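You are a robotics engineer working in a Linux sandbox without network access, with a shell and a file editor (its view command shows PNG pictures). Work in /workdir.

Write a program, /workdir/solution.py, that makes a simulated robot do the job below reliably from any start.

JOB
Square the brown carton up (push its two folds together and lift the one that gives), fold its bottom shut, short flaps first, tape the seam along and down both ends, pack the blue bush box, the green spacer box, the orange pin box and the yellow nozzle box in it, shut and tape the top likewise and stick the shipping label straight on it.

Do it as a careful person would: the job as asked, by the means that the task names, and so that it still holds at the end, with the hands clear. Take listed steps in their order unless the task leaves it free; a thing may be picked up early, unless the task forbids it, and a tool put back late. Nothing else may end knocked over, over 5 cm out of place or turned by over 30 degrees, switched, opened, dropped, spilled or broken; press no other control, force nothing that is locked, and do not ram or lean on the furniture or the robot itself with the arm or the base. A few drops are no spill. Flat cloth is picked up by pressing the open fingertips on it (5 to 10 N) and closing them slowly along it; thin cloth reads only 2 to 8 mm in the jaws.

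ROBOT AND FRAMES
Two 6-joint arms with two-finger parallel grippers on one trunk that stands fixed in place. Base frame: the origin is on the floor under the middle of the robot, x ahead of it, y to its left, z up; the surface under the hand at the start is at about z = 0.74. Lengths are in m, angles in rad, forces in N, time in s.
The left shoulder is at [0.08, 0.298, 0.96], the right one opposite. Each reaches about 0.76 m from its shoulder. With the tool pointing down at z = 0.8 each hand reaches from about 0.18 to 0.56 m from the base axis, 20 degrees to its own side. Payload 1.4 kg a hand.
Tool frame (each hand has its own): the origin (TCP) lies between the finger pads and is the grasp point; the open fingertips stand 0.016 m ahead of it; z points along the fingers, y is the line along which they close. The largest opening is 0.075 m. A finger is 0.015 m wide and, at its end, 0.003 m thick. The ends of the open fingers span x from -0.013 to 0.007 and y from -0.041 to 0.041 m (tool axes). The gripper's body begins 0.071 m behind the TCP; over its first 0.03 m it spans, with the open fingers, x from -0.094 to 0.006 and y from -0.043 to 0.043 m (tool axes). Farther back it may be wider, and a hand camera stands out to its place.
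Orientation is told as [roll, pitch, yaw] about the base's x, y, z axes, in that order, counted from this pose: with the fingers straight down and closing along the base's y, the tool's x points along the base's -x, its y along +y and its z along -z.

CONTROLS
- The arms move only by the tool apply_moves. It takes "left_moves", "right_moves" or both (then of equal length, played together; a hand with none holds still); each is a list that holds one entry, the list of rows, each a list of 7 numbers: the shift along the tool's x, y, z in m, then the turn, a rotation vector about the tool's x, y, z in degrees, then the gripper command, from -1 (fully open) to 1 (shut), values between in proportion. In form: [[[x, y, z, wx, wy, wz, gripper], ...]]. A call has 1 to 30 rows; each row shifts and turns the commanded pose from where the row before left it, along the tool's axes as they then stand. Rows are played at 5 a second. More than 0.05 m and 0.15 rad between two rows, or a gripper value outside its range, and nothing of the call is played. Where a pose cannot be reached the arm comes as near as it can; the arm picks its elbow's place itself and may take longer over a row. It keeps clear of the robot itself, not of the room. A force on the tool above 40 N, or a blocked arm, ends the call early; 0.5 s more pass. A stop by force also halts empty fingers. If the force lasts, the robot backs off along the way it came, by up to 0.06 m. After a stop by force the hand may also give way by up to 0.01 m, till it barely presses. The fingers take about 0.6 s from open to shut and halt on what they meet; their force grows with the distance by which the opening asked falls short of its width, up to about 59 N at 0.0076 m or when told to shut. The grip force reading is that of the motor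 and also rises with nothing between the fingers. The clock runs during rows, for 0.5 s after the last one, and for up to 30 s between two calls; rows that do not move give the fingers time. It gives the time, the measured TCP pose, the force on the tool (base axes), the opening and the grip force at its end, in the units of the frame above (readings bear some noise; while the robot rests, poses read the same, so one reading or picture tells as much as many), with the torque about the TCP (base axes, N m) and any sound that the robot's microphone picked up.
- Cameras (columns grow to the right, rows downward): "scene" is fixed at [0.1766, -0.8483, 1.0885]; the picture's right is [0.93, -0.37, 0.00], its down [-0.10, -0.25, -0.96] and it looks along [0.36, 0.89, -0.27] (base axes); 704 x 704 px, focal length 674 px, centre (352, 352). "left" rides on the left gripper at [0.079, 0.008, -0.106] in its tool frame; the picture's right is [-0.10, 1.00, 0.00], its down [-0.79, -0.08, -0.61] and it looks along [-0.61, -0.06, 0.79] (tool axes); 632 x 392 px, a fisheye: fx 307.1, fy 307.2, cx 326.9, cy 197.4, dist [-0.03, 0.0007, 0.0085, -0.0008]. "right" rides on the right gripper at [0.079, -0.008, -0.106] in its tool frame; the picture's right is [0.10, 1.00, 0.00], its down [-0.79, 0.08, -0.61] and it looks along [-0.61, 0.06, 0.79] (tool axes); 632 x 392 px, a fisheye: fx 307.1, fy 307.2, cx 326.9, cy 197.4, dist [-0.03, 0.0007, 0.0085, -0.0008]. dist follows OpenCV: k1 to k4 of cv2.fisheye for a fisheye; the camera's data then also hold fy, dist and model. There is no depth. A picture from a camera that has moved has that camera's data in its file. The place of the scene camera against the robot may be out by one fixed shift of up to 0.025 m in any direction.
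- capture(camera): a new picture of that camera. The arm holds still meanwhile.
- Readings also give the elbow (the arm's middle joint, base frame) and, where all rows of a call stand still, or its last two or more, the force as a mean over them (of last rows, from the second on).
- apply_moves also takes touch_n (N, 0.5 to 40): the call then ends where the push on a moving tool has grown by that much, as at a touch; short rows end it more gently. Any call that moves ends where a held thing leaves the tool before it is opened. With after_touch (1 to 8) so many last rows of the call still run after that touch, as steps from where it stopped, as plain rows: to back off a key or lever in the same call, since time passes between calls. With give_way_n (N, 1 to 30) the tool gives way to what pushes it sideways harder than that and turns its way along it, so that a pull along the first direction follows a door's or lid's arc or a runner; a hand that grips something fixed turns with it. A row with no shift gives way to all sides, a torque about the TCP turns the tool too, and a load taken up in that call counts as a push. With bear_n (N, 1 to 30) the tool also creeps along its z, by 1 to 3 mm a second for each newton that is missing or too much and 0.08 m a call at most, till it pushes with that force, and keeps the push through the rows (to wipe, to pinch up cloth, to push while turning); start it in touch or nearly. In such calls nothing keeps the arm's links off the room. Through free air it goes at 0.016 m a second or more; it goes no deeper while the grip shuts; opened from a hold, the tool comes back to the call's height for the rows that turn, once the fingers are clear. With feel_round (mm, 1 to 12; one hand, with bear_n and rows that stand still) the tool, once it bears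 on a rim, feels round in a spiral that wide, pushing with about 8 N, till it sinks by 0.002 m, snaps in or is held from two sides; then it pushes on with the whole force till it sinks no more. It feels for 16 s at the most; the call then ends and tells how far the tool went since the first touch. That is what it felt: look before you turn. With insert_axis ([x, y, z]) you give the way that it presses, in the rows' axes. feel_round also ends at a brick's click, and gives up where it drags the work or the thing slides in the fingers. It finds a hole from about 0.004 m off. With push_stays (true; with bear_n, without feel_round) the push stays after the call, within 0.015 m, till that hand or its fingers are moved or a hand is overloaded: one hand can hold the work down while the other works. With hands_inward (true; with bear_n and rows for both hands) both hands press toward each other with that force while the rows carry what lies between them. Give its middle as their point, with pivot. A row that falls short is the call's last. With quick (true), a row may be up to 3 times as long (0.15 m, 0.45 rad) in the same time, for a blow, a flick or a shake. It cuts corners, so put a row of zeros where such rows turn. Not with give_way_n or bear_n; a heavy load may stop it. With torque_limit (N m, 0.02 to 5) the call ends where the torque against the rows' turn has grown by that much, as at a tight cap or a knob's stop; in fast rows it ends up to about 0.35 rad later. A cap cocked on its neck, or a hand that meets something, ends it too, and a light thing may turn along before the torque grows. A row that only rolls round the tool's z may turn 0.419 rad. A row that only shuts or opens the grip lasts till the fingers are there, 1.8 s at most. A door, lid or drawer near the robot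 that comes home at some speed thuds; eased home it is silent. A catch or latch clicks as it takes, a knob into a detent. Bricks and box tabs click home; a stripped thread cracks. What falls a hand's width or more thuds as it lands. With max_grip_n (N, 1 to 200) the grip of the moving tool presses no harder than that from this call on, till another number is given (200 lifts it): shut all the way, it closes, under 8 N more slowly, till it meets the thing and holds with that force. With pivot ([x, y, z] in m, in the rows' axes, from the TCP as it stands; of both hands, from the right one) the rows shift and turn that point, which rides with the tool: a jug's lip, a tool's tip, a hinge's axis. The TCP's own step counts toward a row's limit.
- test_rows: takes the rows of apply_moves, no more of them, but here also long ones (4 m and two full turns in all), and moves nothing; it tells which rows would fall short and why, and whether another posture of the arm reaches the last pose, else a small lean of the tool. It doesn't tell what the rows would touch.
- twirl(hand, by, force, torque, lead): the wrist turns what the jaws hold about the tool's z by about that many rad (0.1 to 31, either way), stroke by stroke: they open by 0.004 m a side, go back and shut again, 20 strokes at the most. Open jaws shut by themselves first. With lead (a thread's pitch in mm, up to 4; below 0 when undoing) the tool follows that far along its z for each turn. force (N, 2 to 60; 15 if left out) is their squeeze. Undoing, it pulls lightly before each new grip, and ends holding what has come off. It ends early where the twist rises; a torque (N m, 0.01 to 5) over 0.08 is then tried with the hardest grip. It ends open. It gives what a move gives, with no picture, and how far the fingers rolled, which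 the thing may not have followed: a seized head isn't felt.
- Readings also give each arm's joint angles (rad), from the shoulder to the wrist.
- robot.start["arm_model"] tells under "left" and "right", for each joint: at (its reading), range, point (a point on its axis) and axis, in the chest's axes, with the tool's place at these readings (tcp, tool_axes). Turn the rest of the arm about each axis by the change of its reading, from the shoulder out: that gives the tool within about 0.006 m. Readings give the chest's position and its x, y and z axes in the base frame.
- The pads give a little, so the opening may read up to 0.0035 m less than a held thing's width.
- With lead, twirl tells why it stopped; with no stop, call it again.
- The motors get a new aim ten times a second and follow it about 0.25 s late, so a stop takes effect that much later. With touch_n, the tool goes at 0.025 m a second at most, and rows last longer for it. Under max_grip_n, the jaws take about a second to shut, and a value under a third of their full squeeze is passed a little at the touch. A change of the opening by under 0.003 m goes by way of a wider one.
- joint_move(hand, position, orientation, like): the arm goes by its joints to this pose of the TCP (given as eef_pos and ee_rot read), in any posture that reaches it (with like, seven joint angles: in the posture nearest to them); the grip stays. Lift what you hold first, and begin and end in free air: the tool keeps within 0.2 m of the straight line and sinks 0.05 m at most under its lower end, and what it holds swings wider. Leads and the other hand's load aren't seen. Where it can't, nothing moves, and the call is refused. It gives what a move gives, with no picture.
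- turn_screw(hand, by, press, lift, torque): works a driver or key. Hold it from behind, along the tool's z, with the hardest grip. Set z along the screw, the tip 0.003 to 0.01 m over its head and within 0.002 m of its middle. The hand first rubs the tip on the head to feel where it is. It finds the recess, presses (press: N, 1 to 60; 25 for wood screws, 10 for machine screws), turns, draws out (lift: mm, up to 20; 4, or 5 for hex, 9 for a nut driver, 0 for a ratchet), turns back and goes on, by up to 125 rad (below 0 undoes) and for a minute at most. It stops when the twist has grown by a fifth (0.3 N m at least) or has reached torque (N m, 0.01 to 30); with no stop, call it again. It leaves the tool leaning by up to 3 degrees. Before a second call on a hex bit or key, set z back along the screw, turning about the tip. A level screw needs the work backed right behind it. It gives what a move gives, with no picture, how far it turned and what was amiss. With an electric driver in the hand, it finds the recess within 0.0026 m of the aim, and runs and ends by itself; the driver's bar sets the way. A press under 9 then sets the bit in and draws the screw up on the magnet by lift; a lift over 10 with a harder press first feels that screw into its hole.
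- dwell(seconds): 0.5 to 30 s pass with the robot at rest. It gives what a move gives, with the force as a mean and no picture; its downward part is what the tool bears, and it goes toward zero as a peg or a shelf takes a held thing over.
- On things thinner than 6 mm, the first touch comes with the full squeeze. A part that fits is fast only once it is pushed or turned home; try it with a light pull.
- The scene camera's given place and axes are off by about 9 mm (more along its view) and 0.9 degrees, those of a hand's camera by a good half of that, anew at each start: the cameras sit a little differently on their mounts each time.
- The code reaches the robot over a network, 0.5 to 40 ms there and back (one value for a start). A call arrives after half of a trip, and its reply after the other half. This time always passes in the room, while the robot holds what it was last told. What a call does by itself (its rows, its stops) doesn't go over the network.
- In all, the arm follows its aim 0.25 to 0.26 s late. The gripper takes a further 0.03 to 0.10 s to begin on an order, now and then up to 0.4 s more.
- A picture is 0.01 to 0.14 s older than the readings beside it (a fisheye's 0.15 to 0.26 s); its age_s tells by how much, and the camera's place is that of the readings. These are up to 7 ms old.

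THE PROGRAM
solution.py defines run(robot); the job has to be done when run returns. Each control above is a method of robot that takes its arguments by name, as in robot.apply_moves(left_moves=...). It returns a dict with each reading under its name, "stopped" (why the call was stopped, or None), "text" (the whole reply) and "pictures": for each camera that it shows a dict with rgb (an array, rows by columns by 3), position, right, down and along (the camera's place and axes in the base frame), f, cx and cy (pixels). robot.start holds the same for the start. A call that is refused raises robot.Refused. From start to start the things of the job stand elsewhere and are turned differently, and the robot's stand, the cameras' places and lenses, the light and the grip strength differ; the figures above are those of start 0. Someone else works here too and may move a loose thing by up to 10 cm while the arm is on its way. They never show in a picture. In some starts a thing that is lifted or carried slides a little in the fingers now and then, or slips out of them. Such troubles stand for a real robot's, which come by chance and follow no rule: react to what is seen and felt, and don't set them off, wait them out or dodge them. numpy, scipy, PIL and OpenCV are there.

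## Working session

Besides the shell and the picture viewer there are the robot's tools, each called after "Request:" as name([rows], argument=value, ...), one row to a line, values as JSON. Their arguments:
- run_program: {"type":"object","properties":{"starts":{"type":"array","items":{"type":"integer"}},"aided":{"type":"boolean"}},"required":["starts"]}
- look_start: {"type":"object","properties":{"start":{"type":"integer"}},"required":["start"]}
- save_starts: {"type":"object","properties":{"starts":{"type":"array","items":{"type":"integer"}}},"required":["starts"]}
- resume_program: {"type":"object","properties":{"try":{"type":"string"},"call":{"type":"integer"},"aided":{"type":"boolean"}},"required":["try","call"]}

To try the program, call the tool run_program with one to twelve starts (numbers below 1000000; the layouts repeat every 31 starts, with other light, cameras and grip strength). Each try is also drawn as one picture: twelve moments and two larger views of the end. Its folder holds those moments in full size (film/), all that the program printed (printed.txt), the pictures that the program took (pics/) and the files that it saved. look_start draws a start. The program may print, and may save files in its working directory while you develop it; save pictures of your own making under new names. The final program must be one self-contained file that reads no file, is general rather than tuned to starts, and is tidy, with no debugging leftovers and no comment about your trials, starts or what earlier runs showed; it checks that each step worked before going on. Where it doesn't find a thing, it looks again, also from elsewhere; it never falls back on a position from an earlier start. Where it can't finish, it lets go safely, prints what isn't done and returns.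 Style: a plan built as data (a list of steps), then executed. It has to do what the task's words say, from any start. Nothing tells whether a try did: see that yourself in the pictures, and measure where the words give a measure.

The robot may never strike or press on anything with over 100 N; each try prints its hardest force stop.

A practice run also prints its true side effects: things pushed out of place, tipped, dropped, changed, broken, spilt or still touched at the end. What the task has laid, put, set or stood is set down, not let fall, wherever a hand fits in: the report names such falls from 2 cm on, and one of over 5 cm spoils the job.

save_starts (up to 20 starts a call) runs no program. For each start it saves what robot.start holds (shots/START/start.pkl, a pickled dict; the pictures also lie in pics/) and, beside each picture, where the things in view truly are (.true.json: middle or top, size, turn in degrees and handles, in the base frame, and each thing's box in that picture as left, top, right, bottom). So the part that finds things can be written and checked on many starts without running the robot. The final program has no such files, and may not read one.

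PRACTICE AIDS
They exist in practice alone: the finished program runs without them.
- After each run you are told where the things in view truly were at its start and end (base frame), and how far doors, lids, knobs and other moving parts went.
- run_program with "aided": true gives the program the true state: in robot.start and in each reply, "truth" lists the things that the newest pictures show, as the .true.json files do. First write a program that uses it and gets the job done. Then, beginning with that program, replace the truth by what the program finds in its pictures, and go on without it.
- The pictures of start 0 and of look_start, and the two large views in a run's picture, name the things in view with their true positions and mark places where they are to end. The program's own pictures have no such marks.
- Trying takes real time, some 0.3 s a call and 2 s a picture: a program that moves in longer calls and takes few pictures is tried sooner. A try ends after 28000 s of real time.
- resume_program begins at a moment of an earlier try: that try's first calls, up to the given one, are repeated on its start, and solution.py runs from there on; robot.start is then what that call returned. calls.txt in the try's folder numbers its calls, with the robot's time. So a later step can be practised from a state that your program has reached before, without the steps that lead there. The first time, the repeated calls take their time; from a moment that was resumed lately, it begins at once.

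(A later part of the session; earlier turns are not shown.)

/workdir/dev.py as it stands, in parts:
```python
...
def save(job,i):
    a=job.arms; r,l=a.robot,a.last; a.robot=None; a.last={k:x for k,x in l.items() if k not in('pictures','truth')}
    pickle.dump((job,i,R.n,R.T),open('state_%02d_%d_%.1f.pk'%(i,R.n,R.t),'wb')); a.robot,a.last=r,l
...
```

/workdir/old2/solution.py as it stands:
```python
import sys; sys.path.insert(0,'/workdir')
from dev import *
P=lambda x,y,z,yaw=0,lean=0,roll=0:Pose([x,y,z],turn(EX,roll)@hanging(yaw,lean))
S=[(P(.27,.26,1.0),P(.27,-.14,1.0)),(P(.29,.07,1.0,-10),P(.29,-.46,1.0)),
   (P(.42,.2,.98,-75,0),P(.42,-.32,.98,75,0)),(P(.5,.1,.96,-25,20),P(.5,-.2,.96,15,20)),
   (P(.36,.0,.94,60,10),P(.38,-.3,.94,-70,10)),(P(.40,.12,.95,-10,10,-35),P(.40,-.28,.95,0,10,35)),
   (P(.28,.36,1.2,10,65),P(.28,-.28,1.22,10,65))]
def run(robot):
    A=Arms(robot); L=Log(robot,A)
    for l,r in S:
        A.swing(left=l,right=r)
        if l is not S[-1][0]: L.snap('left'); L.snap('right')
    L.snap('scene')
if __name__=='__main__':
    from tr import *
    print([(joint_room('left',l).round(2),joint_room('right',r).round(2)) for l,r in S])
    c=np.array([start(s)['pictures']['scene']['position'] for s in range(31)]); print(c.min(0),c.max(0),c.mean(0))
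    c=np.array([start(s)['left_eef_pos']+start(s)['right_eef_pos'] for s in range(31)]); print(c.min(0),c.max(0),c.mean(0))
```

View /workdir/m1.png

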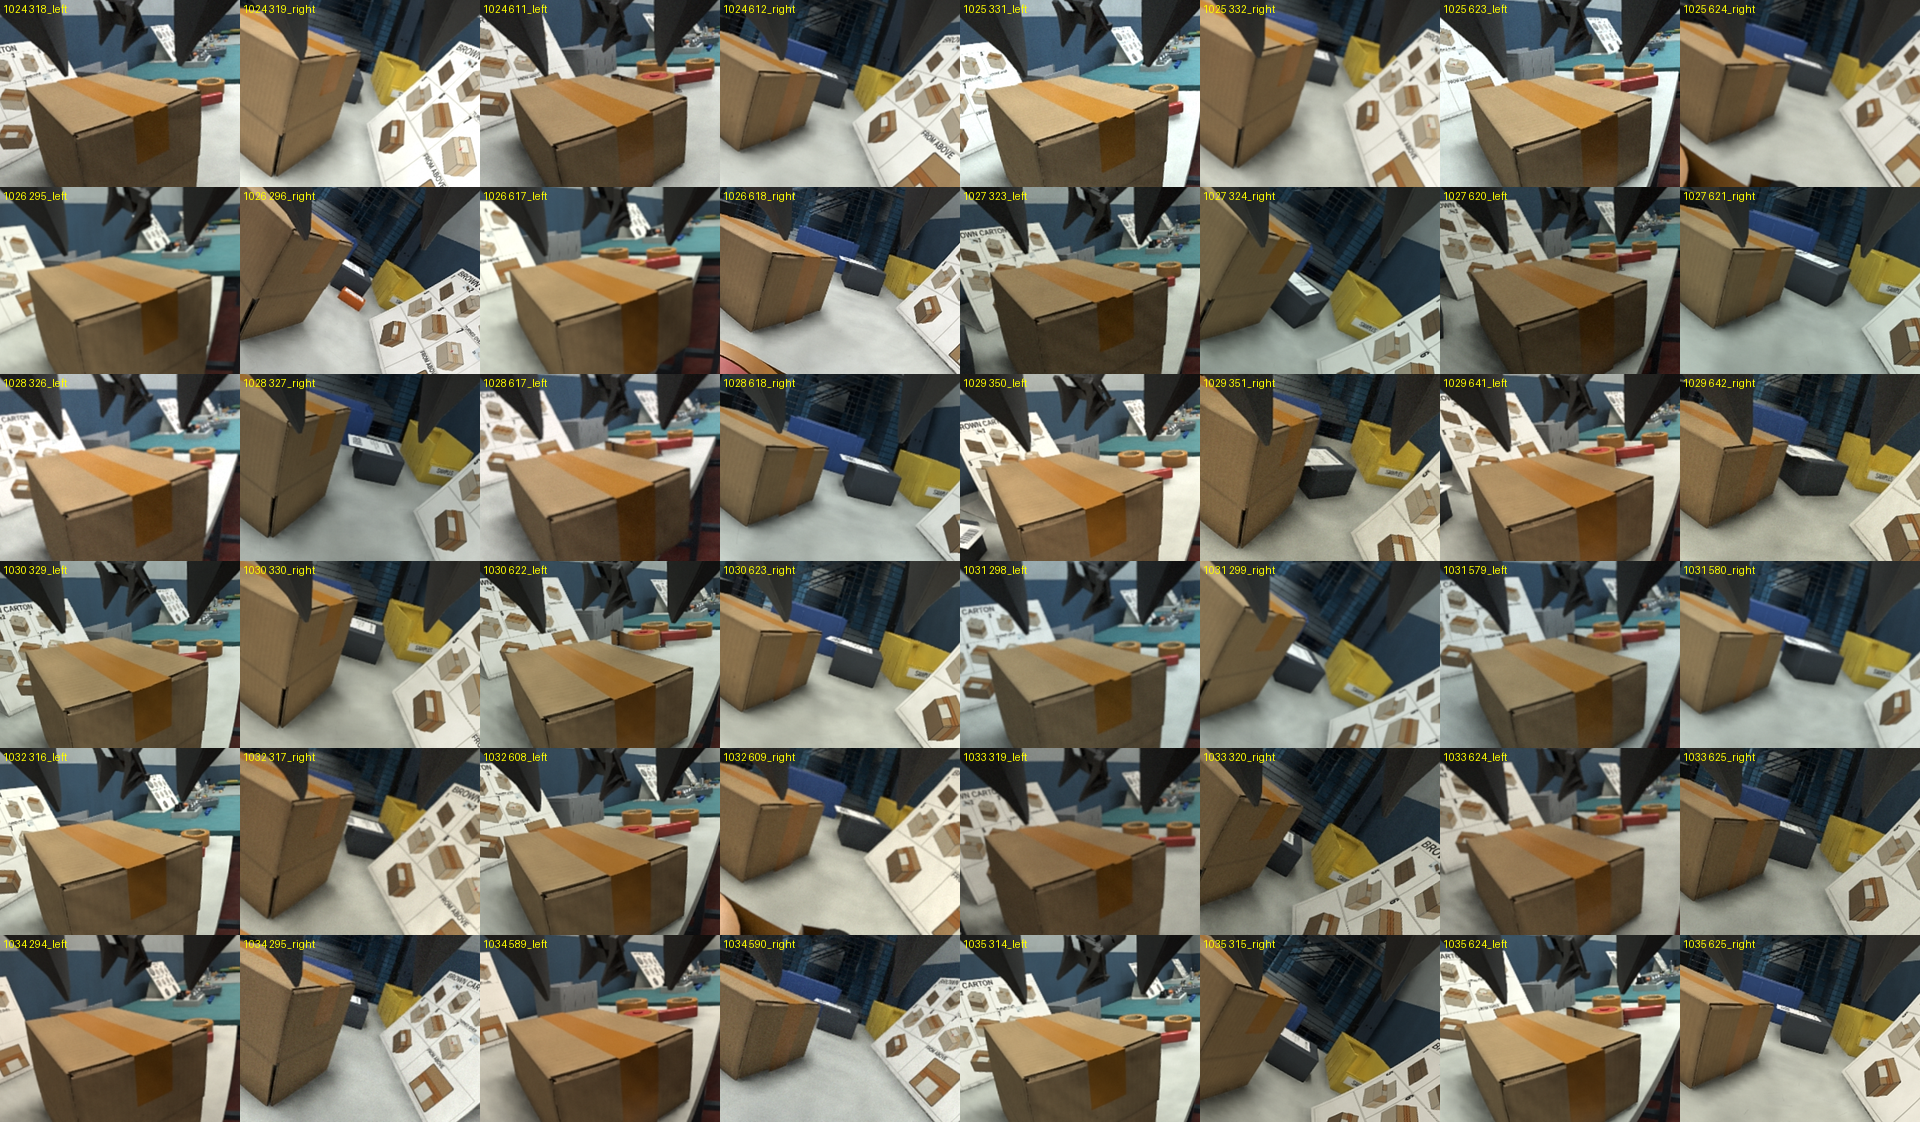

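View /workdir/m2.png

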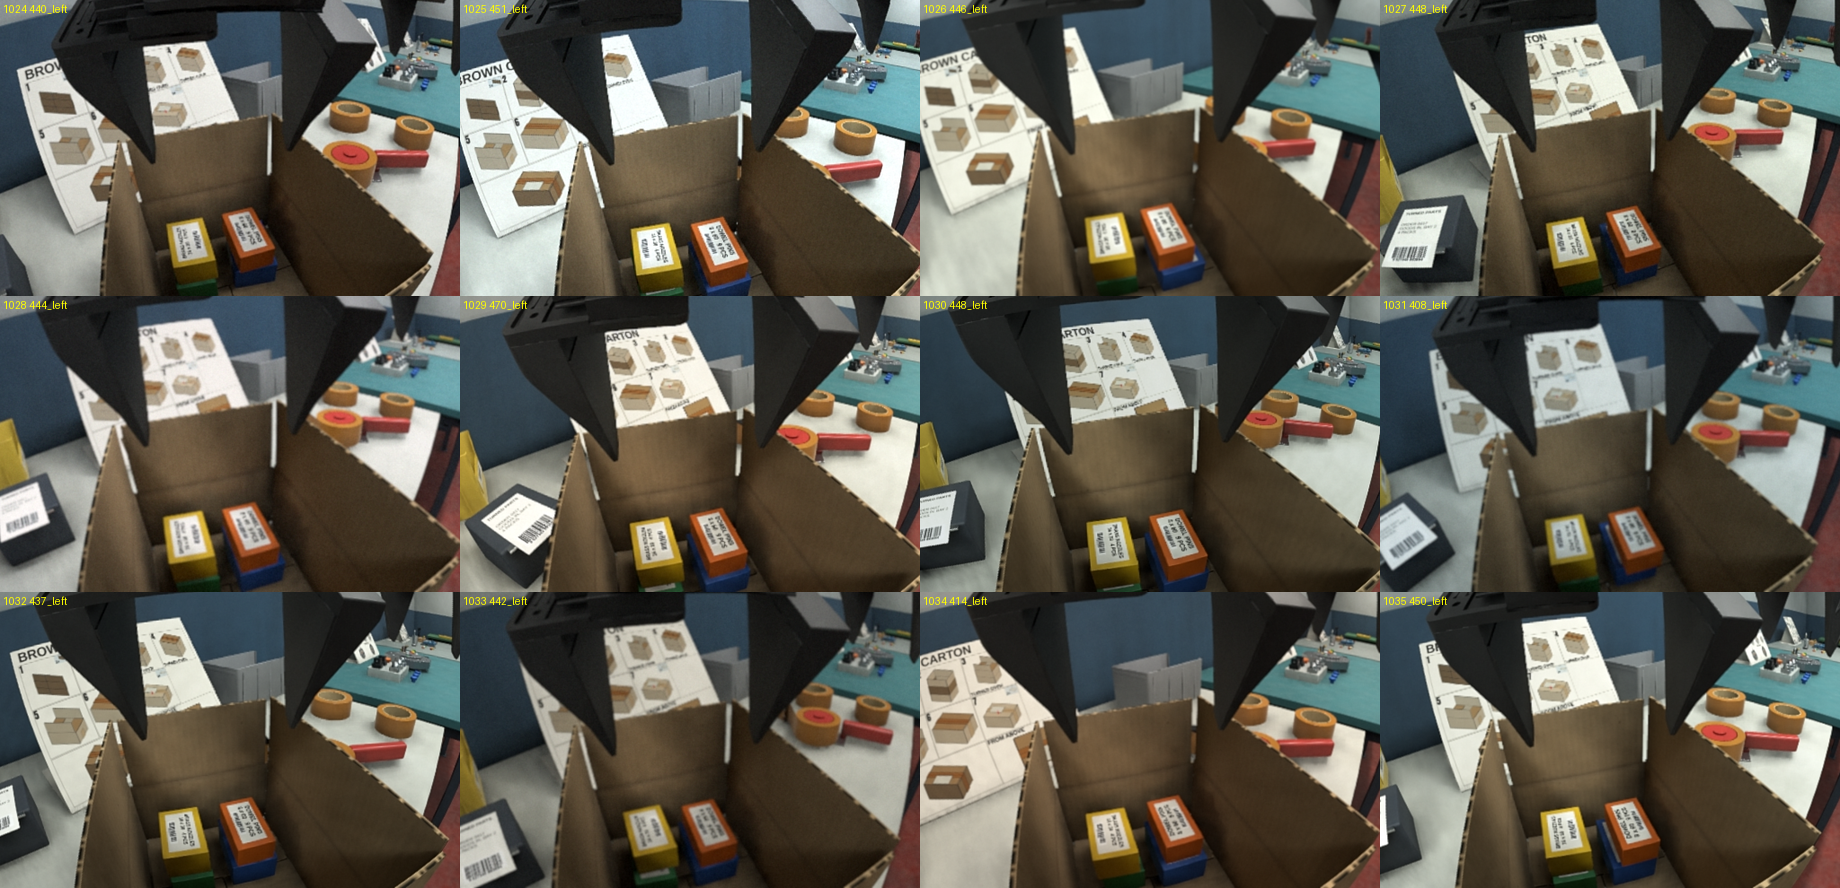

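```bash
cd /workdir && cat > chk2.py <<'E'
import glob,sys,os
from PIL import Image, ImageDraw
rows=[]
for a in sys.argv[1:]:
    d,lo,hi=a.split(':')
    rows.append([f for f in sorted(glob.glob(f'runs/{d}/pics/*_left.png')) if int(lo)<=int(os.path.basename(f)[:3])<=int(hi) and not os.path.exists(f[:-12]+'%03d_right.png'%(int(os.path.basename(f)[:3])+1))][:6])
w,h=320,198; im=Image.new('RGB',(w*6,h*len(rows)))
for j,r in enumerate(rows):
    for i,f in enumerate(r):
        c=Image.open(f).convert('RGB').rotate(180).resize((w,h),Image.LANCZOS); ImageDraw.Draw(c).text((3,3),f[14:18]+' '+f[-12:-9],fill='yellow'); im.paste(c,(i*w,j*h))
im.save('m.png')
E
python3 chk2.py 119_start1026:345:385 119_start1026:405:432 119_start1027:372:392 119_start1035:376:410 119_start1028:628:660 119_start1029:652:690 119_start1030:24:70 119_start1032:24:70
```

```text
(no output)
```

View /workdir/m.png

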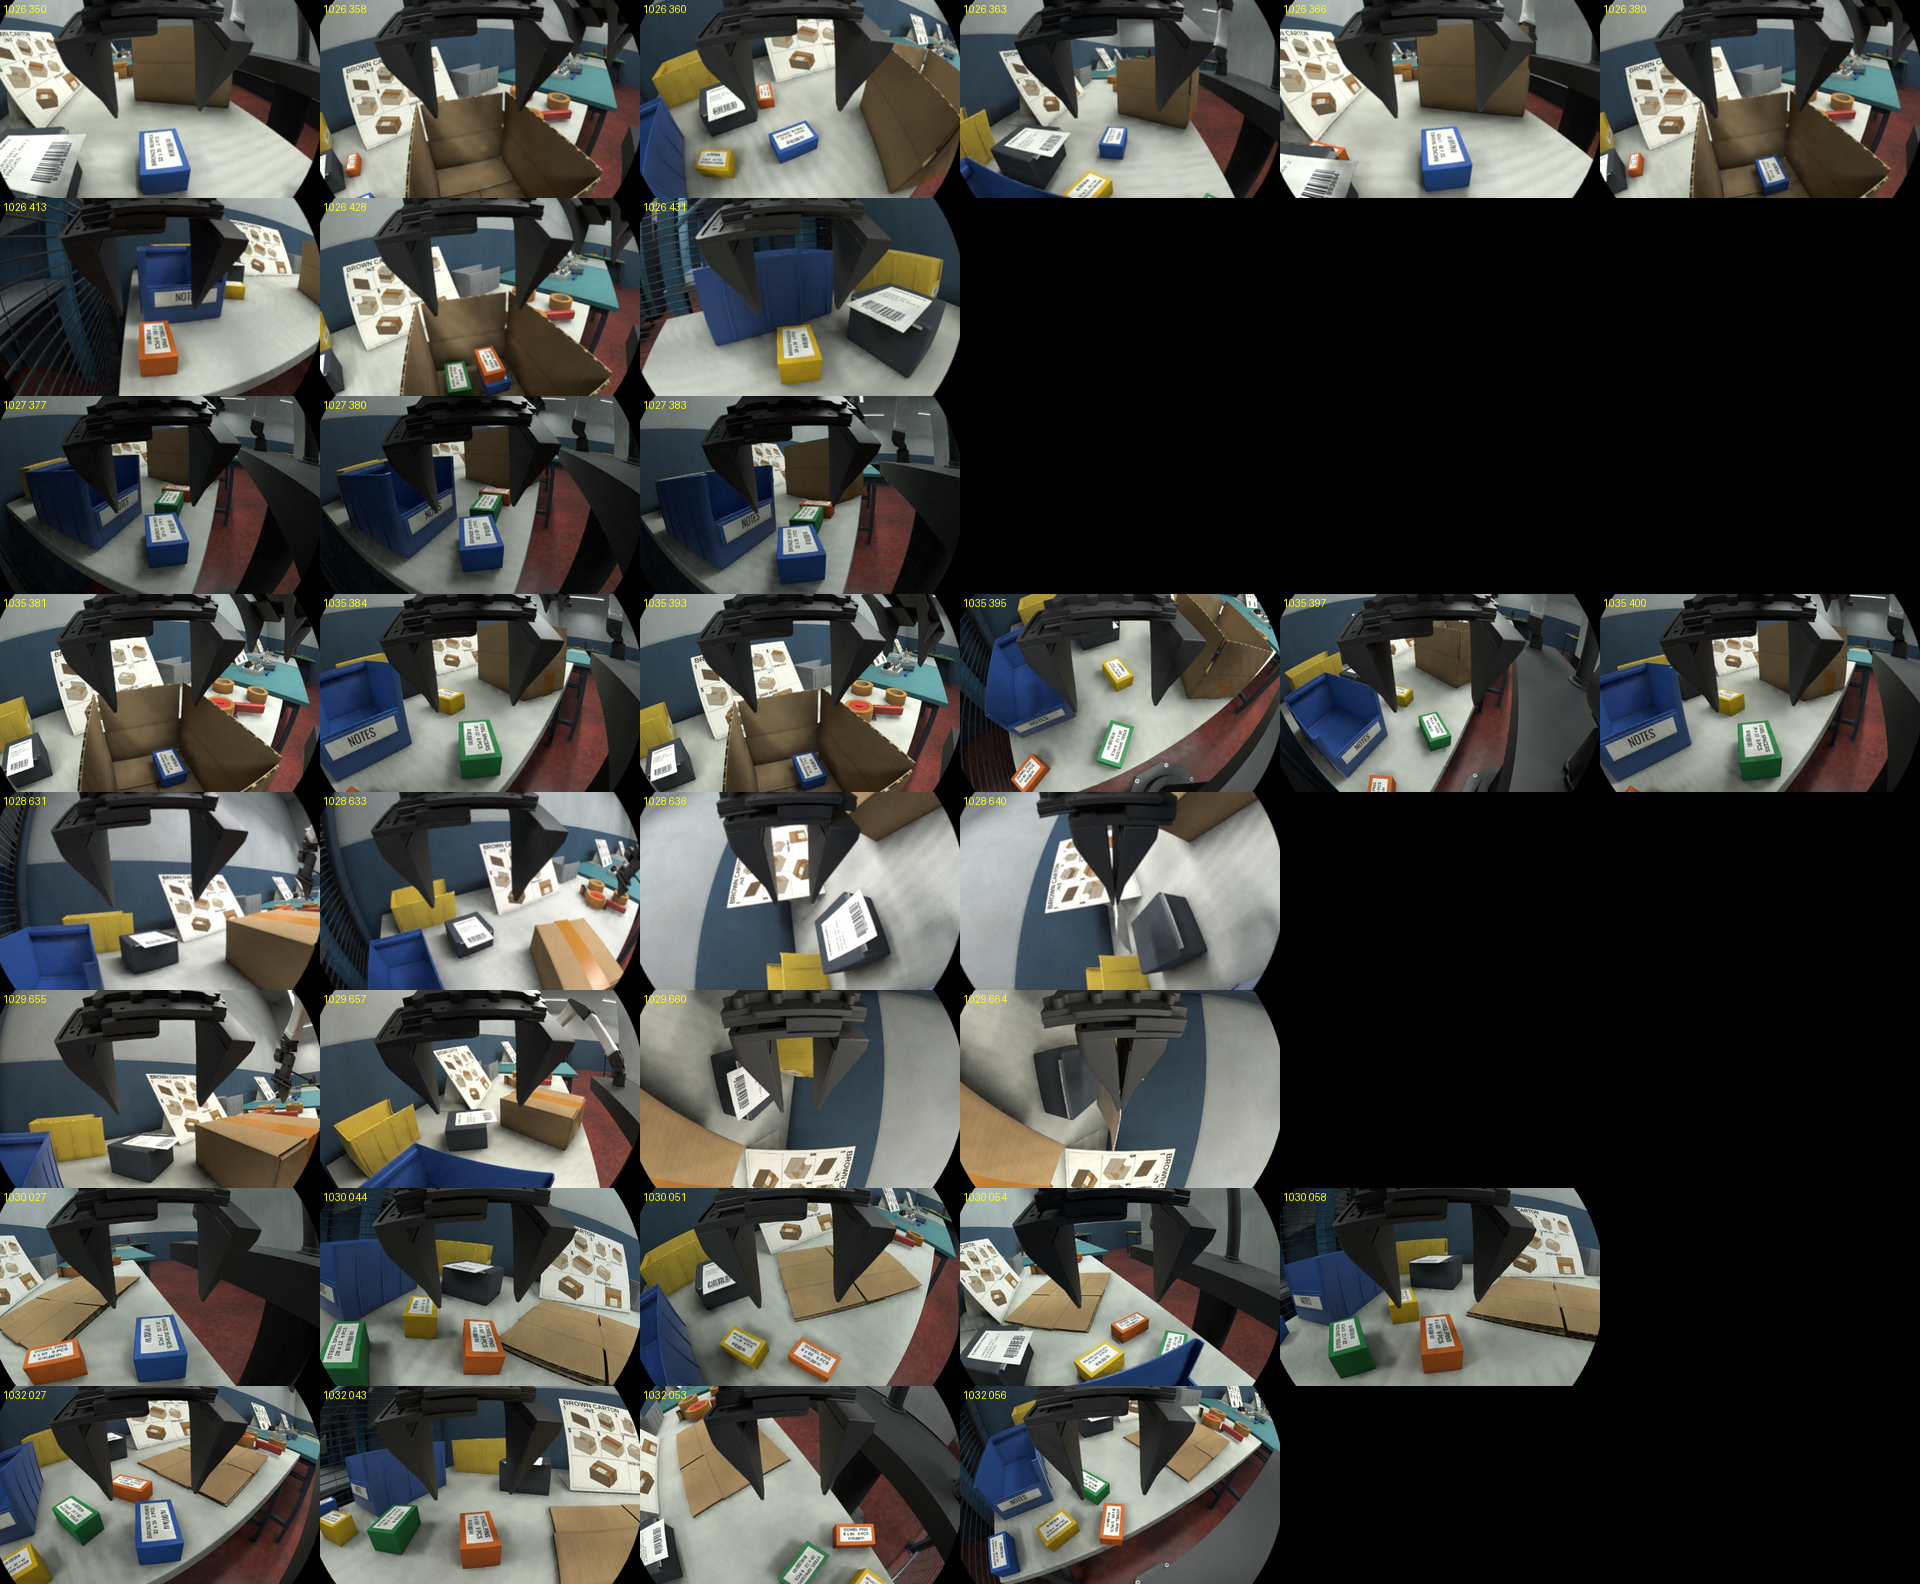

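```bash
cd /workdir && cmp solution.py final_119.py && cmp solution.py runs/119_start1024/solution.py && echo unchanged; python3 -c "print([(s,s%31) for s in (1067,1068,1069,1070,1071,1072,1073,1075,1076,1078,1080,1085)])"
```

```text
unchanged
[(1067, 13), (1068, 14), (1069, 15), (1070, 16), (1071, 17), (1072, 18), (1073, 19), (1075, 21), (1076, 22), (1078, 24), (1080, 26), (1085, 0)]
```

```bash
cd /workdir && cmp solution.py final_119.py && echo same && wc -l solution.py && cat ends.py && cat chk.py
```

```text
same
2596 solution.py
from PIL import Image, ImageDraw
import glob,sys
W=420
run,a0=sys.argv[1],int(sys.argv[2])
im=Image.new('RGB',(W*4,315*3))
for i,s in enumerate(range(a0,a0+12)):
    f=sorted(glob.glob(f'runs/{run}_start{s}/film/11_*.png'))[0]
    a=Image.open(f).convert('RGB')
    c=a.crop((160,110,400,290)).resize((W,315),Image.LANCZOS)
    ImageDraw.Draw(c).text((4,4),str(s),fill='yellow')
    im.paste(c,((i%4)*W,(i//4)*315))
im.save('ends.png')
import glob,sys,os
from PIL import Image, ImageDraw
run,a0=sys.argv[1],int(sys.argv[2])
tape=[];pack=[]
for s in range(a0,a0+12):
    d=f'runs/{run}_start{s}/pics/'
    P=sorted((int(os.path.basename(f)[:-4].split('_')[0]),os.path.basename(f)[:-4].split('_')[1]) for f in glob.glob(d+'*.png'))
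    ix=[i for i in range(1,len(P)) if P[i][0]-P[i-1][0]>35]
    f=lambda i:d+'%03d_%s.png'%P[i]
    seq=''.join((' ' if i and P[i][0]-P[i-1][0]>1 else '')+P[i][1][0] for i in range(len(P))).replace('lrs','T')
    print(s,[P[i][0] for i in ix],seq[23:])
    tape.append([(s,f(i+k)) for i in (ix[0],ix[-1]) for k in (0,1)])
    singles=[i for i in range(ix[0],ix[-1]) if P[i][1]=='left' and P[i+1][1]=='left']
    pack.append((s,f(singles[-1])))
def sheet(items,cols,box,w,name):
    h=int(w*(box[3]-box[1])/(box[2]-box[0])); im=Image.new('RGB',(w*cols,h*(-(-len(items)//cols))))
    for i,(s,f) in enumerate(items):
        c=Image.open(f).convert('RGB').crop(box).rotate(180).resize((w,h),Image.LANCZOS); ImageDraw.Draw(c).text((3,3),f'{s} {os.path.basename(f)[:-4]}',fill='yellow'); im.paste(c,((i%cols)*w,(i//cols)*h))
    im.save(name)
sheet(sum(tape,[]),8,(170,0,490,250),240,'m1.png'); sheet(pack,4,(60,0,572,330),460,'m2.png')
```

Request:
run_program(starts=[1067,1068,1069,1070,1071,1072,1073,1075,1076,1078,1080,1085], aided=false)

```text
start 1067: the program ran to its end; ended at 991 s after 624 calls; force stops 0; side effects: none; picture: runs/120_start1067/film.png
truly, at the start (base frame, m): brown carton middle [0.36, -0.191, 0.742], turned -68.0 degrees; blue bush box middle [0.354, 0.023, 0.759], turned 170.0 degrees; brown carton inside top [0.319, -0.208, 0.828], turned -68.0 degrees; green spacer box middle [0.275, 0.168, 0.757], turned -145.0 degrees; orange pin box middle [0.631, -0.095, 0.755], turned 76.0 degrees; yellow nozzle box middle [0.376, 0.14, 0.758], turned 77.0 degrees; shipping label middle [0.504, 0.081, 0.815], turned -73.0 degrees; brown carton left wall middle [0.347, -0.159, 0.749], turned to 2.0 degrees (shut 90.0, open 0.0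); brown carton left bottom flap middle [0.264, -0.193, 0.749], turned to 0.0 degrees (shut 90.0, open 0.0); brown carton front bottom flap middle [0.273, -0.227, 0.742], turned to 0.0 degrees (shut 90.0, open 0.0); brown carton left top flap middle [0.43, -0.125, 0.749], turned to 0.0 degrees (shut 90.0, open 0.0); brown carton front top flap middle [0.447, -0.156, 0.742], turned to 0.0 degrees (shut 90.0, open 0.0); brown carton back wall middle [0.425, -0.348, 0.752], turned to 178.0 degrees (shut 90.0, open 0.0); brown carton back bottom flap middle [0.338, -0.384, 0.752], turned to 0.0 degrees (shut 90.0, open 0.0); brown carton back top flap middle [0.511, -0.313, 0.752], turned to 0.0 degrees (shut 90.0, open 0.0); brown carton right wall middle [0.438, -0.381, 0.745], turned to 2.0 degrees (shut 90.0, open 0.0)
truly, at the end (base frame, m): brown carton middle [0.377, -0.209, 0.792], turned 154.0 degrees; shipping label middle [0.4, -0.169, 0.845], turned -117.0 degrees; brown carton front top flap middle [0.396, -0.17, 0.843], turned to 90.2 degrees (shut 90.0, open 0.0); brown carton right top flap middle [0.343, -0.095, 0.834], turned to 96.5 degrees (shut 90.0, open 0.0); notes bin middle [0.47, 0.265, 0.802], turned -90.0 degrees; brown carton left top flap middle [0.484, -0.166, 0.839], turned to 89.9 degrees (shut 90.0, open 0.0); brown carton back top flap middle [0.431, -0.09, 0.843], turned to 90.0 degrees (shut 90.0, open 0.0); brown carton right wall middle [0.304, -0.076, 0.792], turned to 88.5 degrees (shut 90.0, open 0.0); brown carton left wall middle [0.523, -0.184, 0.792], turned to 88.5 degrees (shut 90.0, open 0.0); brown carton back wall middle [0.45, -0.052, 0.792], turned to 91.5 degrees (shut 90.0, open 0.0); label feeder middle [0.529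, 0.088, 0.777], turned -73.0 degrees
truly, parts that move: brown carton left wall turns from 90 (shut) to 0 (open) degrees: 2 at the start, 2 to 135 on the way, 88.5 at the end; brown carton left bottom flap turns from 90 (shut) to 0 (open) degrees: 0 at the start, 0 to 160.4 on the way, 89.7 at the end; brown carton front bottom flap turns from 90 (shut) to 0 (open) degrees: 0 at the start, -2.9 to 90.3 on the way, 90 at the end; brown carton left top flap turns from 90 (shut) to 0 (open) degrees: 0 at the start, -0.6 to 99.7 on the way, 89.9 at the end; brown carton front top flap turns from 90 (shut) to 0 (open) degrees: 0 at the start, -1 to 90.3 on the way, 90.2 at the end; brown carton back wall turns from 90 (shut) to 0 (open) degrees: 178 at the start, 45 to 178 on the way, 91.5 at the end; brown carton back bottom flap turns from 90 (shut) to 0 (open) degrees: 0 at the start, -1.3 to 90.3 on the way, 90 at the end; brown carton back top flap turns from 90 (shut) to 0 (open) degrees: 0 at the start, -0.2 to 90.1 on the way, 90 at the end
Done.

start 1068: the program ran to its end; ended at 925 s after 603 calls; force stops 0; side effects: none; picture: runs/120_start1068/film.png
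truly, at the start (base frame, m): brown carton middle [0.426, -0.139, 0.742], turned -89.0 degrees; blue bush box middle [0.473, 0.153, 0.759], turned -14.0 degrees; brown carton inside top [0.382, -0.14, 0.828], turned -89.0 degrees; green spacer box middle [0.35, 0.15, 0.757], turned -68.0 degrees; orange pin box middle [0.386, 0.06, 0.755], turned 106.0 degrees; yellow nozzle box middle [0.675, -0.017, 0.758], turned -102.0 degrees; shipping label middle [0.635, 0.121, 0.815], turned -62.0 degrees; brown carton front bottom flap middle [0.333, -0.14, 0.742], turned to 0.0 degrees (shut 90.0, open 0.0); brown carton left bottom flap middle [0.336, -0.105, 0.749], turned to 0.0 degrees (shut 90.0, open 0.0); brown carton left wall middle [0.426, -0.104, 0.749], turned to 2.0 degrees (shut 90.0, open 0.0); brown carton back bottom flap middle [0.335, -0.31, 0.752], turned to 0.0 degrees (shut 90.0, open 0.0); brown carton back wall middle [0.429, -0.309, 0.752], turned to 178.0 degrees (shut 90.0, open 0.0); brown carton left top flap middle [0.516, -0.102, 0.749], turned to 0.0 degrees (shut 90.0, open 0.0); brown carton front top flap middle [0.52, -0.137, 0.742], turned to 0.0 degrees (shut 90.0, open 0.0); brown carton right bottom flap middle [0.34, -0.345, 0.745], turned to -0.0 degrees (shut 90.0, open 0.0); brown carton right wall middle [0.429, -0.344, 0.745], turned to 2.0 degrees (shut 90.0, open 0.0)
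truly, at the end (base frame, m): brown carton middle [0.397, -0.196, 0.792], turned 156.0 degrees; shipping label middle [0.411, -0.155, 0.845], turned -116.0 degrees; brown carton front top flap middle [0.415, -0.156, 0.843], turned to 90.2 degrees (shut 90.0, open 0.0); brown carton right top flap middle [0.36, -0.083, 0.836], turned to 94.2 degrees (shut 90.0, open 0.0); brown carton left top flap middle [0.503, -0.149, 0.839], turned to 89.9 degrees (shut 90.0, open 0.0); brown carton right wall middle [0.321, -0.065, 0.792], turned to 89.0 degrees (shut 90.0, open 0.0); brown carton back top flap middle [0.449, -0.076, 0.843], turned to 90.1 degrees (shut 90.0, open 0.0); brown carton front bottom flap middle [0.415, -0.156, 0.742], turned to 90.0 degrees (shut 90.0, open 0.0); notes bin middle [0.52, 0.315, 0.802], turned -90.0 degrees; brown carton left wall middle [0.543, -0.166, 0.792], turned to 89.0 degrees (shut 90.0, open 0.0); red tape gun middle [0.48, -0.558, 0.769], turned 2.0 degrees; brown carton back bottom flap middle [0.449, -0.076, 0.742], turned to 90.0 degrees (shut 90.0, open 0.0); brown carton back wall middle [0.466, -0.036, 0.792], turned to 91.0 degrees (shut 90.0, open 0.0)
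truly, parts that move: brown carton front bottom flap turns from 90 (shut) to 0 (open) degrees: 0 at the start, -1.6 to 90.3 on the way, 90 at the end; brown carton left bottom flap turns from 90 (shut) to 0 (open) degrees: 0 at the start, 0 to 162.8 on the way, 89.7 at the end; brown carton left wall turns from 90 (shut) to 0 (open) degrees: 2 at the start, 2 to 135 on the way, 89 at the end; brown carton back bottom flap turns from 90 (shut) to 0 (open) degrees: 0 at the start, -0.1 to 90.3 on the way, 90 at the end; brown carton back wall turns from 90 (shut) to 0 (open) degrees: 178 at the start, 45 to 178 on the way, 91 at the end; brown carton left top flap turns from 90 (shut) to 0 (open) degrees: 0 at the start, -0.5 to 97.7 on the way, 89.9 at the end; brown carton front top flap turns from 90 (shut) to 0 (open) degrees: 0 at the start, -2 to 90.3 on the way, 90.2 at the end; brown carton right bottom flap turns from 90 (shut) to 0 (open) degrees: -0 at the start, -0 to 97.5 on the way, 89.7 at the end
Done.

start 1069: the program ran to its end; ended at 1039 s after 662 calls; force stops 0; side effects: none; picture: runs/120_start1069/film.png
truly, at the start (base frame, m): brown carton middle [0.431, -0.207, 0.742], turned -103.0 degrees; blue bush box middle [0.354, -0.008, 0.759], turned -120.0 degrees; brown carton inside top [0.388, -0.197, 0.828], turned -103.0 degrees; green spacer box middle [0.332, 0.185, 0.757], turned 149.0 degrees; orange pin box middle [0.475, -0.022, 0.755], turned -163.0 degrees; yellow nozzle box middle [0.459, 0.117, 0.758], turned -89.0 degrees; shipping label middle [0.633, 0.049, 0.815], turned -123.0 degrees; brown carton front bottom flap middle [0.34, -0.186, 0.742], turned to 0.0 degrees (shut 90.0, open 0.0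); brown carton left bottom flap middle [0.351, -0.153, 0.749], turned to 0.0 degrees (shut 90.0, open 0.0); brown carton left wall middle [0.439, -0.173, 0.749], turned to 2.0 degrees (shut 90.0, open 0.0); brown carton back bottom flap middle [0.302, -0.352, 0.752], turned to 0.0 degrees (shut 90.0, open 0.0); brown carton back wall middle [0.393, -0.373, 0.752], turned to 178.0 degrees (shut 90.0, open 0.0); brown carton right bottom flap middle [0.298, -0.387, 0.745], turned to -0.0 degrees (shut 90.0, open 0.0); brown carton left top flap middle [0.527, -0.193, 0.749], turned to 0.0 degrees (shut 90.0, open 0.0); brown carton front top flap middle [0.523, -0.228, 0.742], turned to 0.0 degrees (shut 90.0, open 0.0); brown carton right wall middle [0.385, -0.407, 0.745], turned to 2.0 degrees (shut 90.0, open 0.0)
truly, at the end (base frame, m): brown carton middle [0.359, -0.2, 0.792], turned 148.0 degrees; shipping label middle [0.385, -0.16, 0.845], turned -124.0 degrees; brown carton front top flap middle [0.382, -0.163, 0.843], turned to 90.2 degrees (shut 90.0, open 0.0); brown carton right top flap middle [0.338, -0.085, 0.834], turned to 97.0 degrees (shut 90.0, open 0.0); brown carton back top flap middle [0.429, -0.09, 0.843], turned to 90.1 degrees (shut 90.0, open 0.0); notes bin middle [0.52, 0.265, 0.802], turned -90.0 degrees; brown carton right wall middle [0.302, -0.062, 0.792], turned to 90.4 degrees (shut 90.0, open 0.0); brown carton left wall middle [0.509, -0.191, 0.792], turned to 90.4 degrees (shut 90.0, open 0.0); brown carton back bottom flap middle [0.429, -0.09, 0.742], turned to 90.0 degrees (shut 90.0, open 0.0); brown carton back wall middle [0.452, -0.053, 0.792], turned to 89.6 degrees (shut 90.0, open 0.0); red tape gun middle [0.465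, -0.594, 0.769], turned 22.0 degrees
truly, parts that move: brown carton front bottom flap turns from 90 (shut) to 0 (open) degrees: 0 at the start, -12.3 to 90.3 on the way, 90 at the end; brown carton left bottom flap turns from 90 (shut) to 0 (open) degrees: 0 at the start, 0 to 160.7 on the way, 89.7 at the end; brown carton left wall turns from 90 (shut) to 0 (open) degrees: 2 at the start, 2 to 135 on the way, 90.4 at the end; brown carton back bottom flap turns from 90 (shut) to 0 (open) degrees: 0 at the start, -3.2 to 90.3 on the way, 90 at the end; brown carton back wall turns from 90 (shut) to 0 (open) degrees: 178 at the start, 45 to 178 on the way, 89.6 at the end; brown carton right bottom flap turns from 90 (shut) to 0 (open) degrees: -0 at the start, -0 to 105.6 on the way, 89.7 at the end; brown carton left top flap turns from 90 (shut) to 0 (open) degrees: 0 at the start, 0 to 103.5 on the way, 89.9 at the end; brown carton front top flap turns from 90 (shut) to 0 (open) degrees: 0 at the start, -1 to 90.3 on the way, 90.2 at the end
Done.

start 1070: the program ran to its end; ended at 944 s after 614 calls; force stops 0; side effects: none; picture: runs/120_start1070/film.png
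truly, at the start (base frame, m): blue bush box middle [0.381, 0.021, 0.759], turned 163.0 degrees; brown carton inside top [0.461, -0.172, 0.828], turned -118.0 degrees; green spacer box middle [0.343, 0.125, 0.757], turned -125.0 degrees; orange pin box middle [0.478, 0.011, 0.755], turned 15.0 degrees; yellow nozzle box middle [0.545, 0.111, 0.758], turned -72.0 degrees; shipping label middle [0.648, 0.082, 0.815], turned -80.0 degrees; brown carton front bottom flap middle [0.417, -0.149, 0.742], turned to 0.0 degrees (shut 90.0, open 0.0); brown carton left bottom flap middle [0.437, -0.12, 0.749], turned to 0.0 degrees (shut 90.0, open 0.0); brown carton back bottom flap middle [0.338, -0.299, 0.752], turned to 0.0 degrees (shut 90.0, open 0.0); brown carton right bottom flap middle [0.325, -0.332, 0.745], turned to -0.0 degrees (shut 90.0, open 0.0); brown carton left wall middle [0.517, -0.162, 0.749], turned to 2.0 degrees (shut 90.0, open 0.0); brown carton back wall middle [0.421, -0.343, 0.752], turned to 178.0 degrees (shut 90.0, open 0.0); brown carton right wall middle [0.405, -0.374, 0.745], turned to 2.0 degrees (shut 90.0, open 0.0); notes bin middle [0.52, 0.265, 0.802], turned -90.0 degrees; brown carton left top flap middle [0.596, -0.203, 0.749], turned to 0.0 degrees (shut 90.0, open 0.0); brown carton front top flap middle [0.583, -0.236, 0.742], turned to 0.0 degrees (shut 90.0, open 0.0)
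truly, at the end (base frame, m): brown carton middle [0.378, -0.207, 0.792], turned 154.0 degrees; shipping label middle [0.4, -0.162, 0.845], turned -117.0 degrees; brown carton front top flap middle [0.397, -0.168, 0.843], turned to 90.2 degrees (shut 90.0, open 0.0); brown carton right top flap middle [0.343, -0.093, 0.835], turned to 96.0 degrees (shut 90.0, open 0.0); notes bin middle [0.52, 0.265, 0.802], turned -90.0 degrees; brown carton back top flap middle [0.431, -0.088, 0.843], turned to 90.1 degrees (shut 90.0, open 0.0); brown carton right wall middle [0.304, -0.075, 0.792], turned to 88.4 degrees (shut 90.0, open 0.0); brown carton front bottom flap middle [0.397, -0.168, 0.742], turned to 90.0 degrees (shut 90.0, open 0.0); brown carton left wall middle [0.524, -0.181, 0.792], turned to 88.4 degrees (shut 90.0, open 0.0); brown carton back bottom flap middle [0.431, -0.088, 0.742], turned to 90.0 degrees (shut 90.0, open 0.0); brown carton back wall middle [0.45, -0.049, 0.792], turned to 91.6 degrees (shut 90.0, open 0.0); red tape gun middle [0.495, -0.578, 0.769], turned 15.0 degrees
truly, parts that move: brown carton front bottom flap turns from 90 (shut) to 0 (open) degrees: 0 at the start, -1.6 to 90.3 on the way, 90 at the end; brown carton left bottom flap turns from 90 (shut) to 0 (open) degrees: 0 at the start, 0 to 160.8 on the way, 89.7 at the end; brown carton back bottom flap turns from 90 (shut) to 0 (open) degrees: 0 at the start, -0.2 to 90.3 on the way, 90 at the end; brown carton right bottom flap turns from 90 (shut) to 0 (open) degrees: -0 at the start, -0 to 102 on the way, 89.7 at the end; brown carton left wall turns from 90 (shut) to 0 (open) degrees: 2 at the start, 2 to 135 on the way, 88.4 at the end; brown carton back wall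 turns from 90 (shut) to 0 (open) degrees: 178 at the start, 45 to 178 on the way, 91.6 at the end; brown carton right wall turns from 90 (shut) to 0 (open) degrees: 2 at the start, 2 to 135 on the way, 88.4 at the end; brown carton left top flap turns from 90 (shut) to 0 (open) degrees: 0 at the start, 0 to 100.8 on the way, 89.9 at the end
Done.

start 1071: the program ran to its end; ended at 997 s after 636 calls; force stops 0; side effects: none; picture: runs/120_start1071/film.png
truly, at the start (base frame, m): brown carton middle [0.448, -0.19, 0.742], turned -62.0 degrees; blue bush box middle [0.32, 0.007, 0.759], turned -47.0 degrees; brown carton inside top [0.409, -0.211, 0.828], turned -62.0 degrees; green spacer box middle [0.341, 0.112, 0.757], turned -100.0 degrees; orange pin box middle [0.432, 0.05, 0.755], turned -172.0 degrees; yellow nozzle box middle [0.633, -0.106, 0.758], turned 93.0 degrees; shipping label middle [0.55, 0.047, 0.815], turned -77.0 degrees; brown carton left bottom flap middle [0.352, -0.202, 0.749], turned to 0.0 degrees (shut 90.0, open 0.0); brown carton front bottom flap middle [0.365, -0.235, 0.742], turned to 0.0 degrees (shut 90.0, open 0.0); brown carton left wall middle [0.431, -0.159, 0.749], turned to 2.0 degrees (shut 90.0, open 0.0); brown carton back bottom flap middle [0.446, -0.384, 0.752], turned to 0.0 degrees (shut 90.0, open 0.0); brown carton left top flap middle [0.511, -0.117, 0.749], turned to 0.0 degrees (shut 90.0, open 0.0); brown carton front top flap middle [0.531, -0.146, 0.742], turned to 0.0 degrees (shut 90.0, open 0.0); brown carton back wall middle [0.528, -0.34, 0.752], turned to 178.0 degrees (shut 90.0, open 0.0); brown carton right bottom flap middle [0.466, -0.414, 0.745], turned to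 -0.0 degrees (shut 90.0, open 0.0); brown carton right wall middle [0.545, -0.371, 0.745], turned to 2.0 degrees (shut 90.0, open 0.0)
truly, at the end (base frame, m): brown carton middle [0.366, -0.199, 0.792], turned 150.0 degrees; brown carton inside top [0.409, -0.123, 0.748], turned 150.0 degrees; shipping label middle [0.389, -0.157, 0.845], turned -121.0 degrees; brown carton front top flap middle [0.387, -0.161, 0.843], turned to 90.1 degrees (shut 90.0, open 0.0); notes bin middle [0.47, 0.269, 0.802], turned -91.0 degrees; brown carton right top flap middle [0.34, -0.084, 0.835], turned to 95.5 degrees (shut 90.0, open 0.0); brown carton left top flap middle [0.477, -0.162, 0.839], turned to 89.8 degrees (shut 90.0, open 0.0); brown carton back top flap middle [0.431, -0.086, 0.843], turned to 90.0 degrees (shut 90.0, open 0.0); brown carton front bottom flap middle [0.387, -0.161, 0.742], turned to 90.0 degrees (shut 90.0, open 0.0); brown carton right wall middle [0.303, -0.063, 0.792], turned to 90.1 degrees (shut 90.0, open 0.0); brown carton left wall middle [0.515, -0.184, 0.792], turned to 90.1 degrees (shut 90.0, open 0.0); brown carton back wall middle [0.452, -0.048, 0.792], turned to 89.9 degrees (shut 90.0, open 0.0); red tape gun middle [0.435, -0.656, 0.769], turned 4.0 degrees
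truly, parts that move: brown carton left bottom flap turns from 90 (shut) to 0 (open) degrees: 0 at the start, 0 to 160.3 on the way, 89.7 at the end; brown carton front bottom flap turns from 90 (shut) to 0 (open) degrees: 0 at the start, -2.5 to 90.3 on the way, 90 at the end; brown carton left wall turns from 90 (shut) to 0 (open) degrees: 2 at the start, 2 to 135 on the way, 90.1 at the end; brown carton back bottom flap turns from 90 (shut) to 0 (open) degrees: 0 at the start, -2.7 to 90.3 on the way, 90 at the end; brown carton left top flap turns from 90 (shut) to 0 (open) degrees: 0 at the start, -0.4 to 100.4 on the way, 89.8 at the end; brown carton front top flap turns from 90 (shut) to 0 (open) degrees: 0 at the start, -1.8 to 90.3 on the way, 90.1 at the end; brown carton back wall turns from 90 (shut) to 0 (open) degrees: 178 at the start, 45 to 178 on the way, 89.9 at the end; brown carton right bottom flap turns from 90 (shut) to 0 (open) degrees: -0 at the start, -0 to 102.2 on the way, 89.7 at the end
Done.

start 1072: the program ran to its end; ended at 1020 s after 646 calls; force stops 0; side effects: none; picture: runs/120_start1072/film.png
truly, at the start (base frame, m): blue bush box middle [0.386, -0.048, 0.759], turned 119.0 degrees; brown carton inside top [0.535, -0.179, 0.828], turned -121.0 degrees; green spacer box middle [0.385, 0.119, 0.757], turned 171.0 degrees; orange pin box middle [0.482, 0.009, 0.755], turned -160.0 degrees; yellow nozzle box middle [0.582, 0.023, 0.758], turned 91.0 degrees; shipping label middle [0.682, 0.108, 0.815], turned -94.0 degrees; brown carton back bottom flap middle [0.406, -0.3, 0.752], turned to 0.0 degrees (shut 90.0, open 0.0); brown carton front bottom flap middle [0.493, -0.154, 0.742],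 turned to 0.0 degrees (shut 90.0, open 0.0); brown carton right bottom flap middle [0.391, -0.332, 0.745], turned to -0.0 degrees (shut 90.0, open 0.0); brown carton left bottom flap middle [0.514, -0.126, 0.749], turned to 0.0 degrees (shut 90.0, open 0.0); notes bin middle [0.57, 0.265, 0.802], turned -90.0 degrees; brown carton back wall middle [0.486, -0.348, 0.752], turned to 178.0 degrees (shut 90.0, open 0.0); brown carton right wall middle [0.468, -0.378, 0.745], turned to 2.0 degrees (shut 90.0, open 0.0); brown carton left wall middle [0.591, -0.172, 0.749], turned to 2.0 degrees (shut 90.0, open 0.0); label feeder middle [0.708, 0.106, 0.777], turned -94.0 degrees; brown carton back top flap middle [0.567, -0.396, 0.752], turned to 0.0 degrees (shut 90.0, open 0.0)
truly, at the end (base frame, m): brown carton middle [0.392, -0.204, 0.792], turned 154.0 degrees; shipping label middle [0.412, -0.159, 0.845], turned -117.0 degrees; brown carton front top flap middle [0.411, -0.165, 0.843], turned to 90.2 degrees (shut 90.0, open 0.0); brown carton right top flap middle [0.36, -0.092, 0.833], turned to 97.6 degrees (shut 90.0, open 0.0); brown carton left top flap middle [0.502, -0.16, 0.839], turned to 89.9 degrees (shut 90.0, open 0.0); brown carton right wall middle [0.321, -0.073, 0.792], turned to 90.6 degrees (shut 90.0, open 0.0); brown carton back top flap middle [0.451, -0.087, 0.843], turned to 90.1 degrees (shut 90.0, open 0.0); brown carton front bottom flap middle [0.411, -0.165, 0.742], turned to 90.0 degrees (shut 90.0, open 0.0); brown carton left wall middle [0.541, -0.179, 0.792], turned to 90.6 degrees (shut 90.0, open 0.0); notes bin middle [0.57, 0.265, 0.802], turned -90.0 degrees; brown carton back bottom flap middle [0.451, -0.087, 0.742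], turned to 90.0 degrees (shut 90.0, open 0.0); brown carton back wall middle [0.47, -0.049, 0.792], turned to 89.4 degrees (shut 90.0, open 0.0)
truly, parts that move: brown carton back bottom flap turns from 90 (shut) to 0 (open) degrees: 0 at the start, -2.4 to 90.3 on the way, 90 at the end; brown carton front bottom flap turns from 90 (shut) to 0 (open) degrees: 0 at the start, -2.6 to 90.3 on the way, 90 at the end; brown carton right bottom flap turns from 90 (shut) to 0 (open) degrees: -0 at the start, -0 to 103.7 on the way, 89.7 at the end; brown carton left bottom flap turns from 90 (shut) to 0 (open) degrees: 0 at the start, 0 to 160.5 on the way, 89.7 at the end; brown carton back wall turns from 90 (shut) to 0 (open) degrees: 178 at the start, 45 to 178 on the way, 89.4 at the end; brown carton right wall turns from 90 (shut) to 0 (open) degrees: 2 at the start, 2 to 135 on the way, 90.6 at the end; brown carton left wall turns from 90 (shut) to 0 (open) degrees: 2 at the start, 2 to 135 on the way, 90.6 at the end; brown carton back top flap turns from 90 (shut) to 0 (open) degrees: 0 at the start, -1.5 to 90.2 on the way, 90.1 at the end
Done.

start 1073: the program ran to its end; ended at 1543 s after 1154 calls; force stops 1, the hardest at 40 N; side effects: none; picture: runs/120_start1073/film.png
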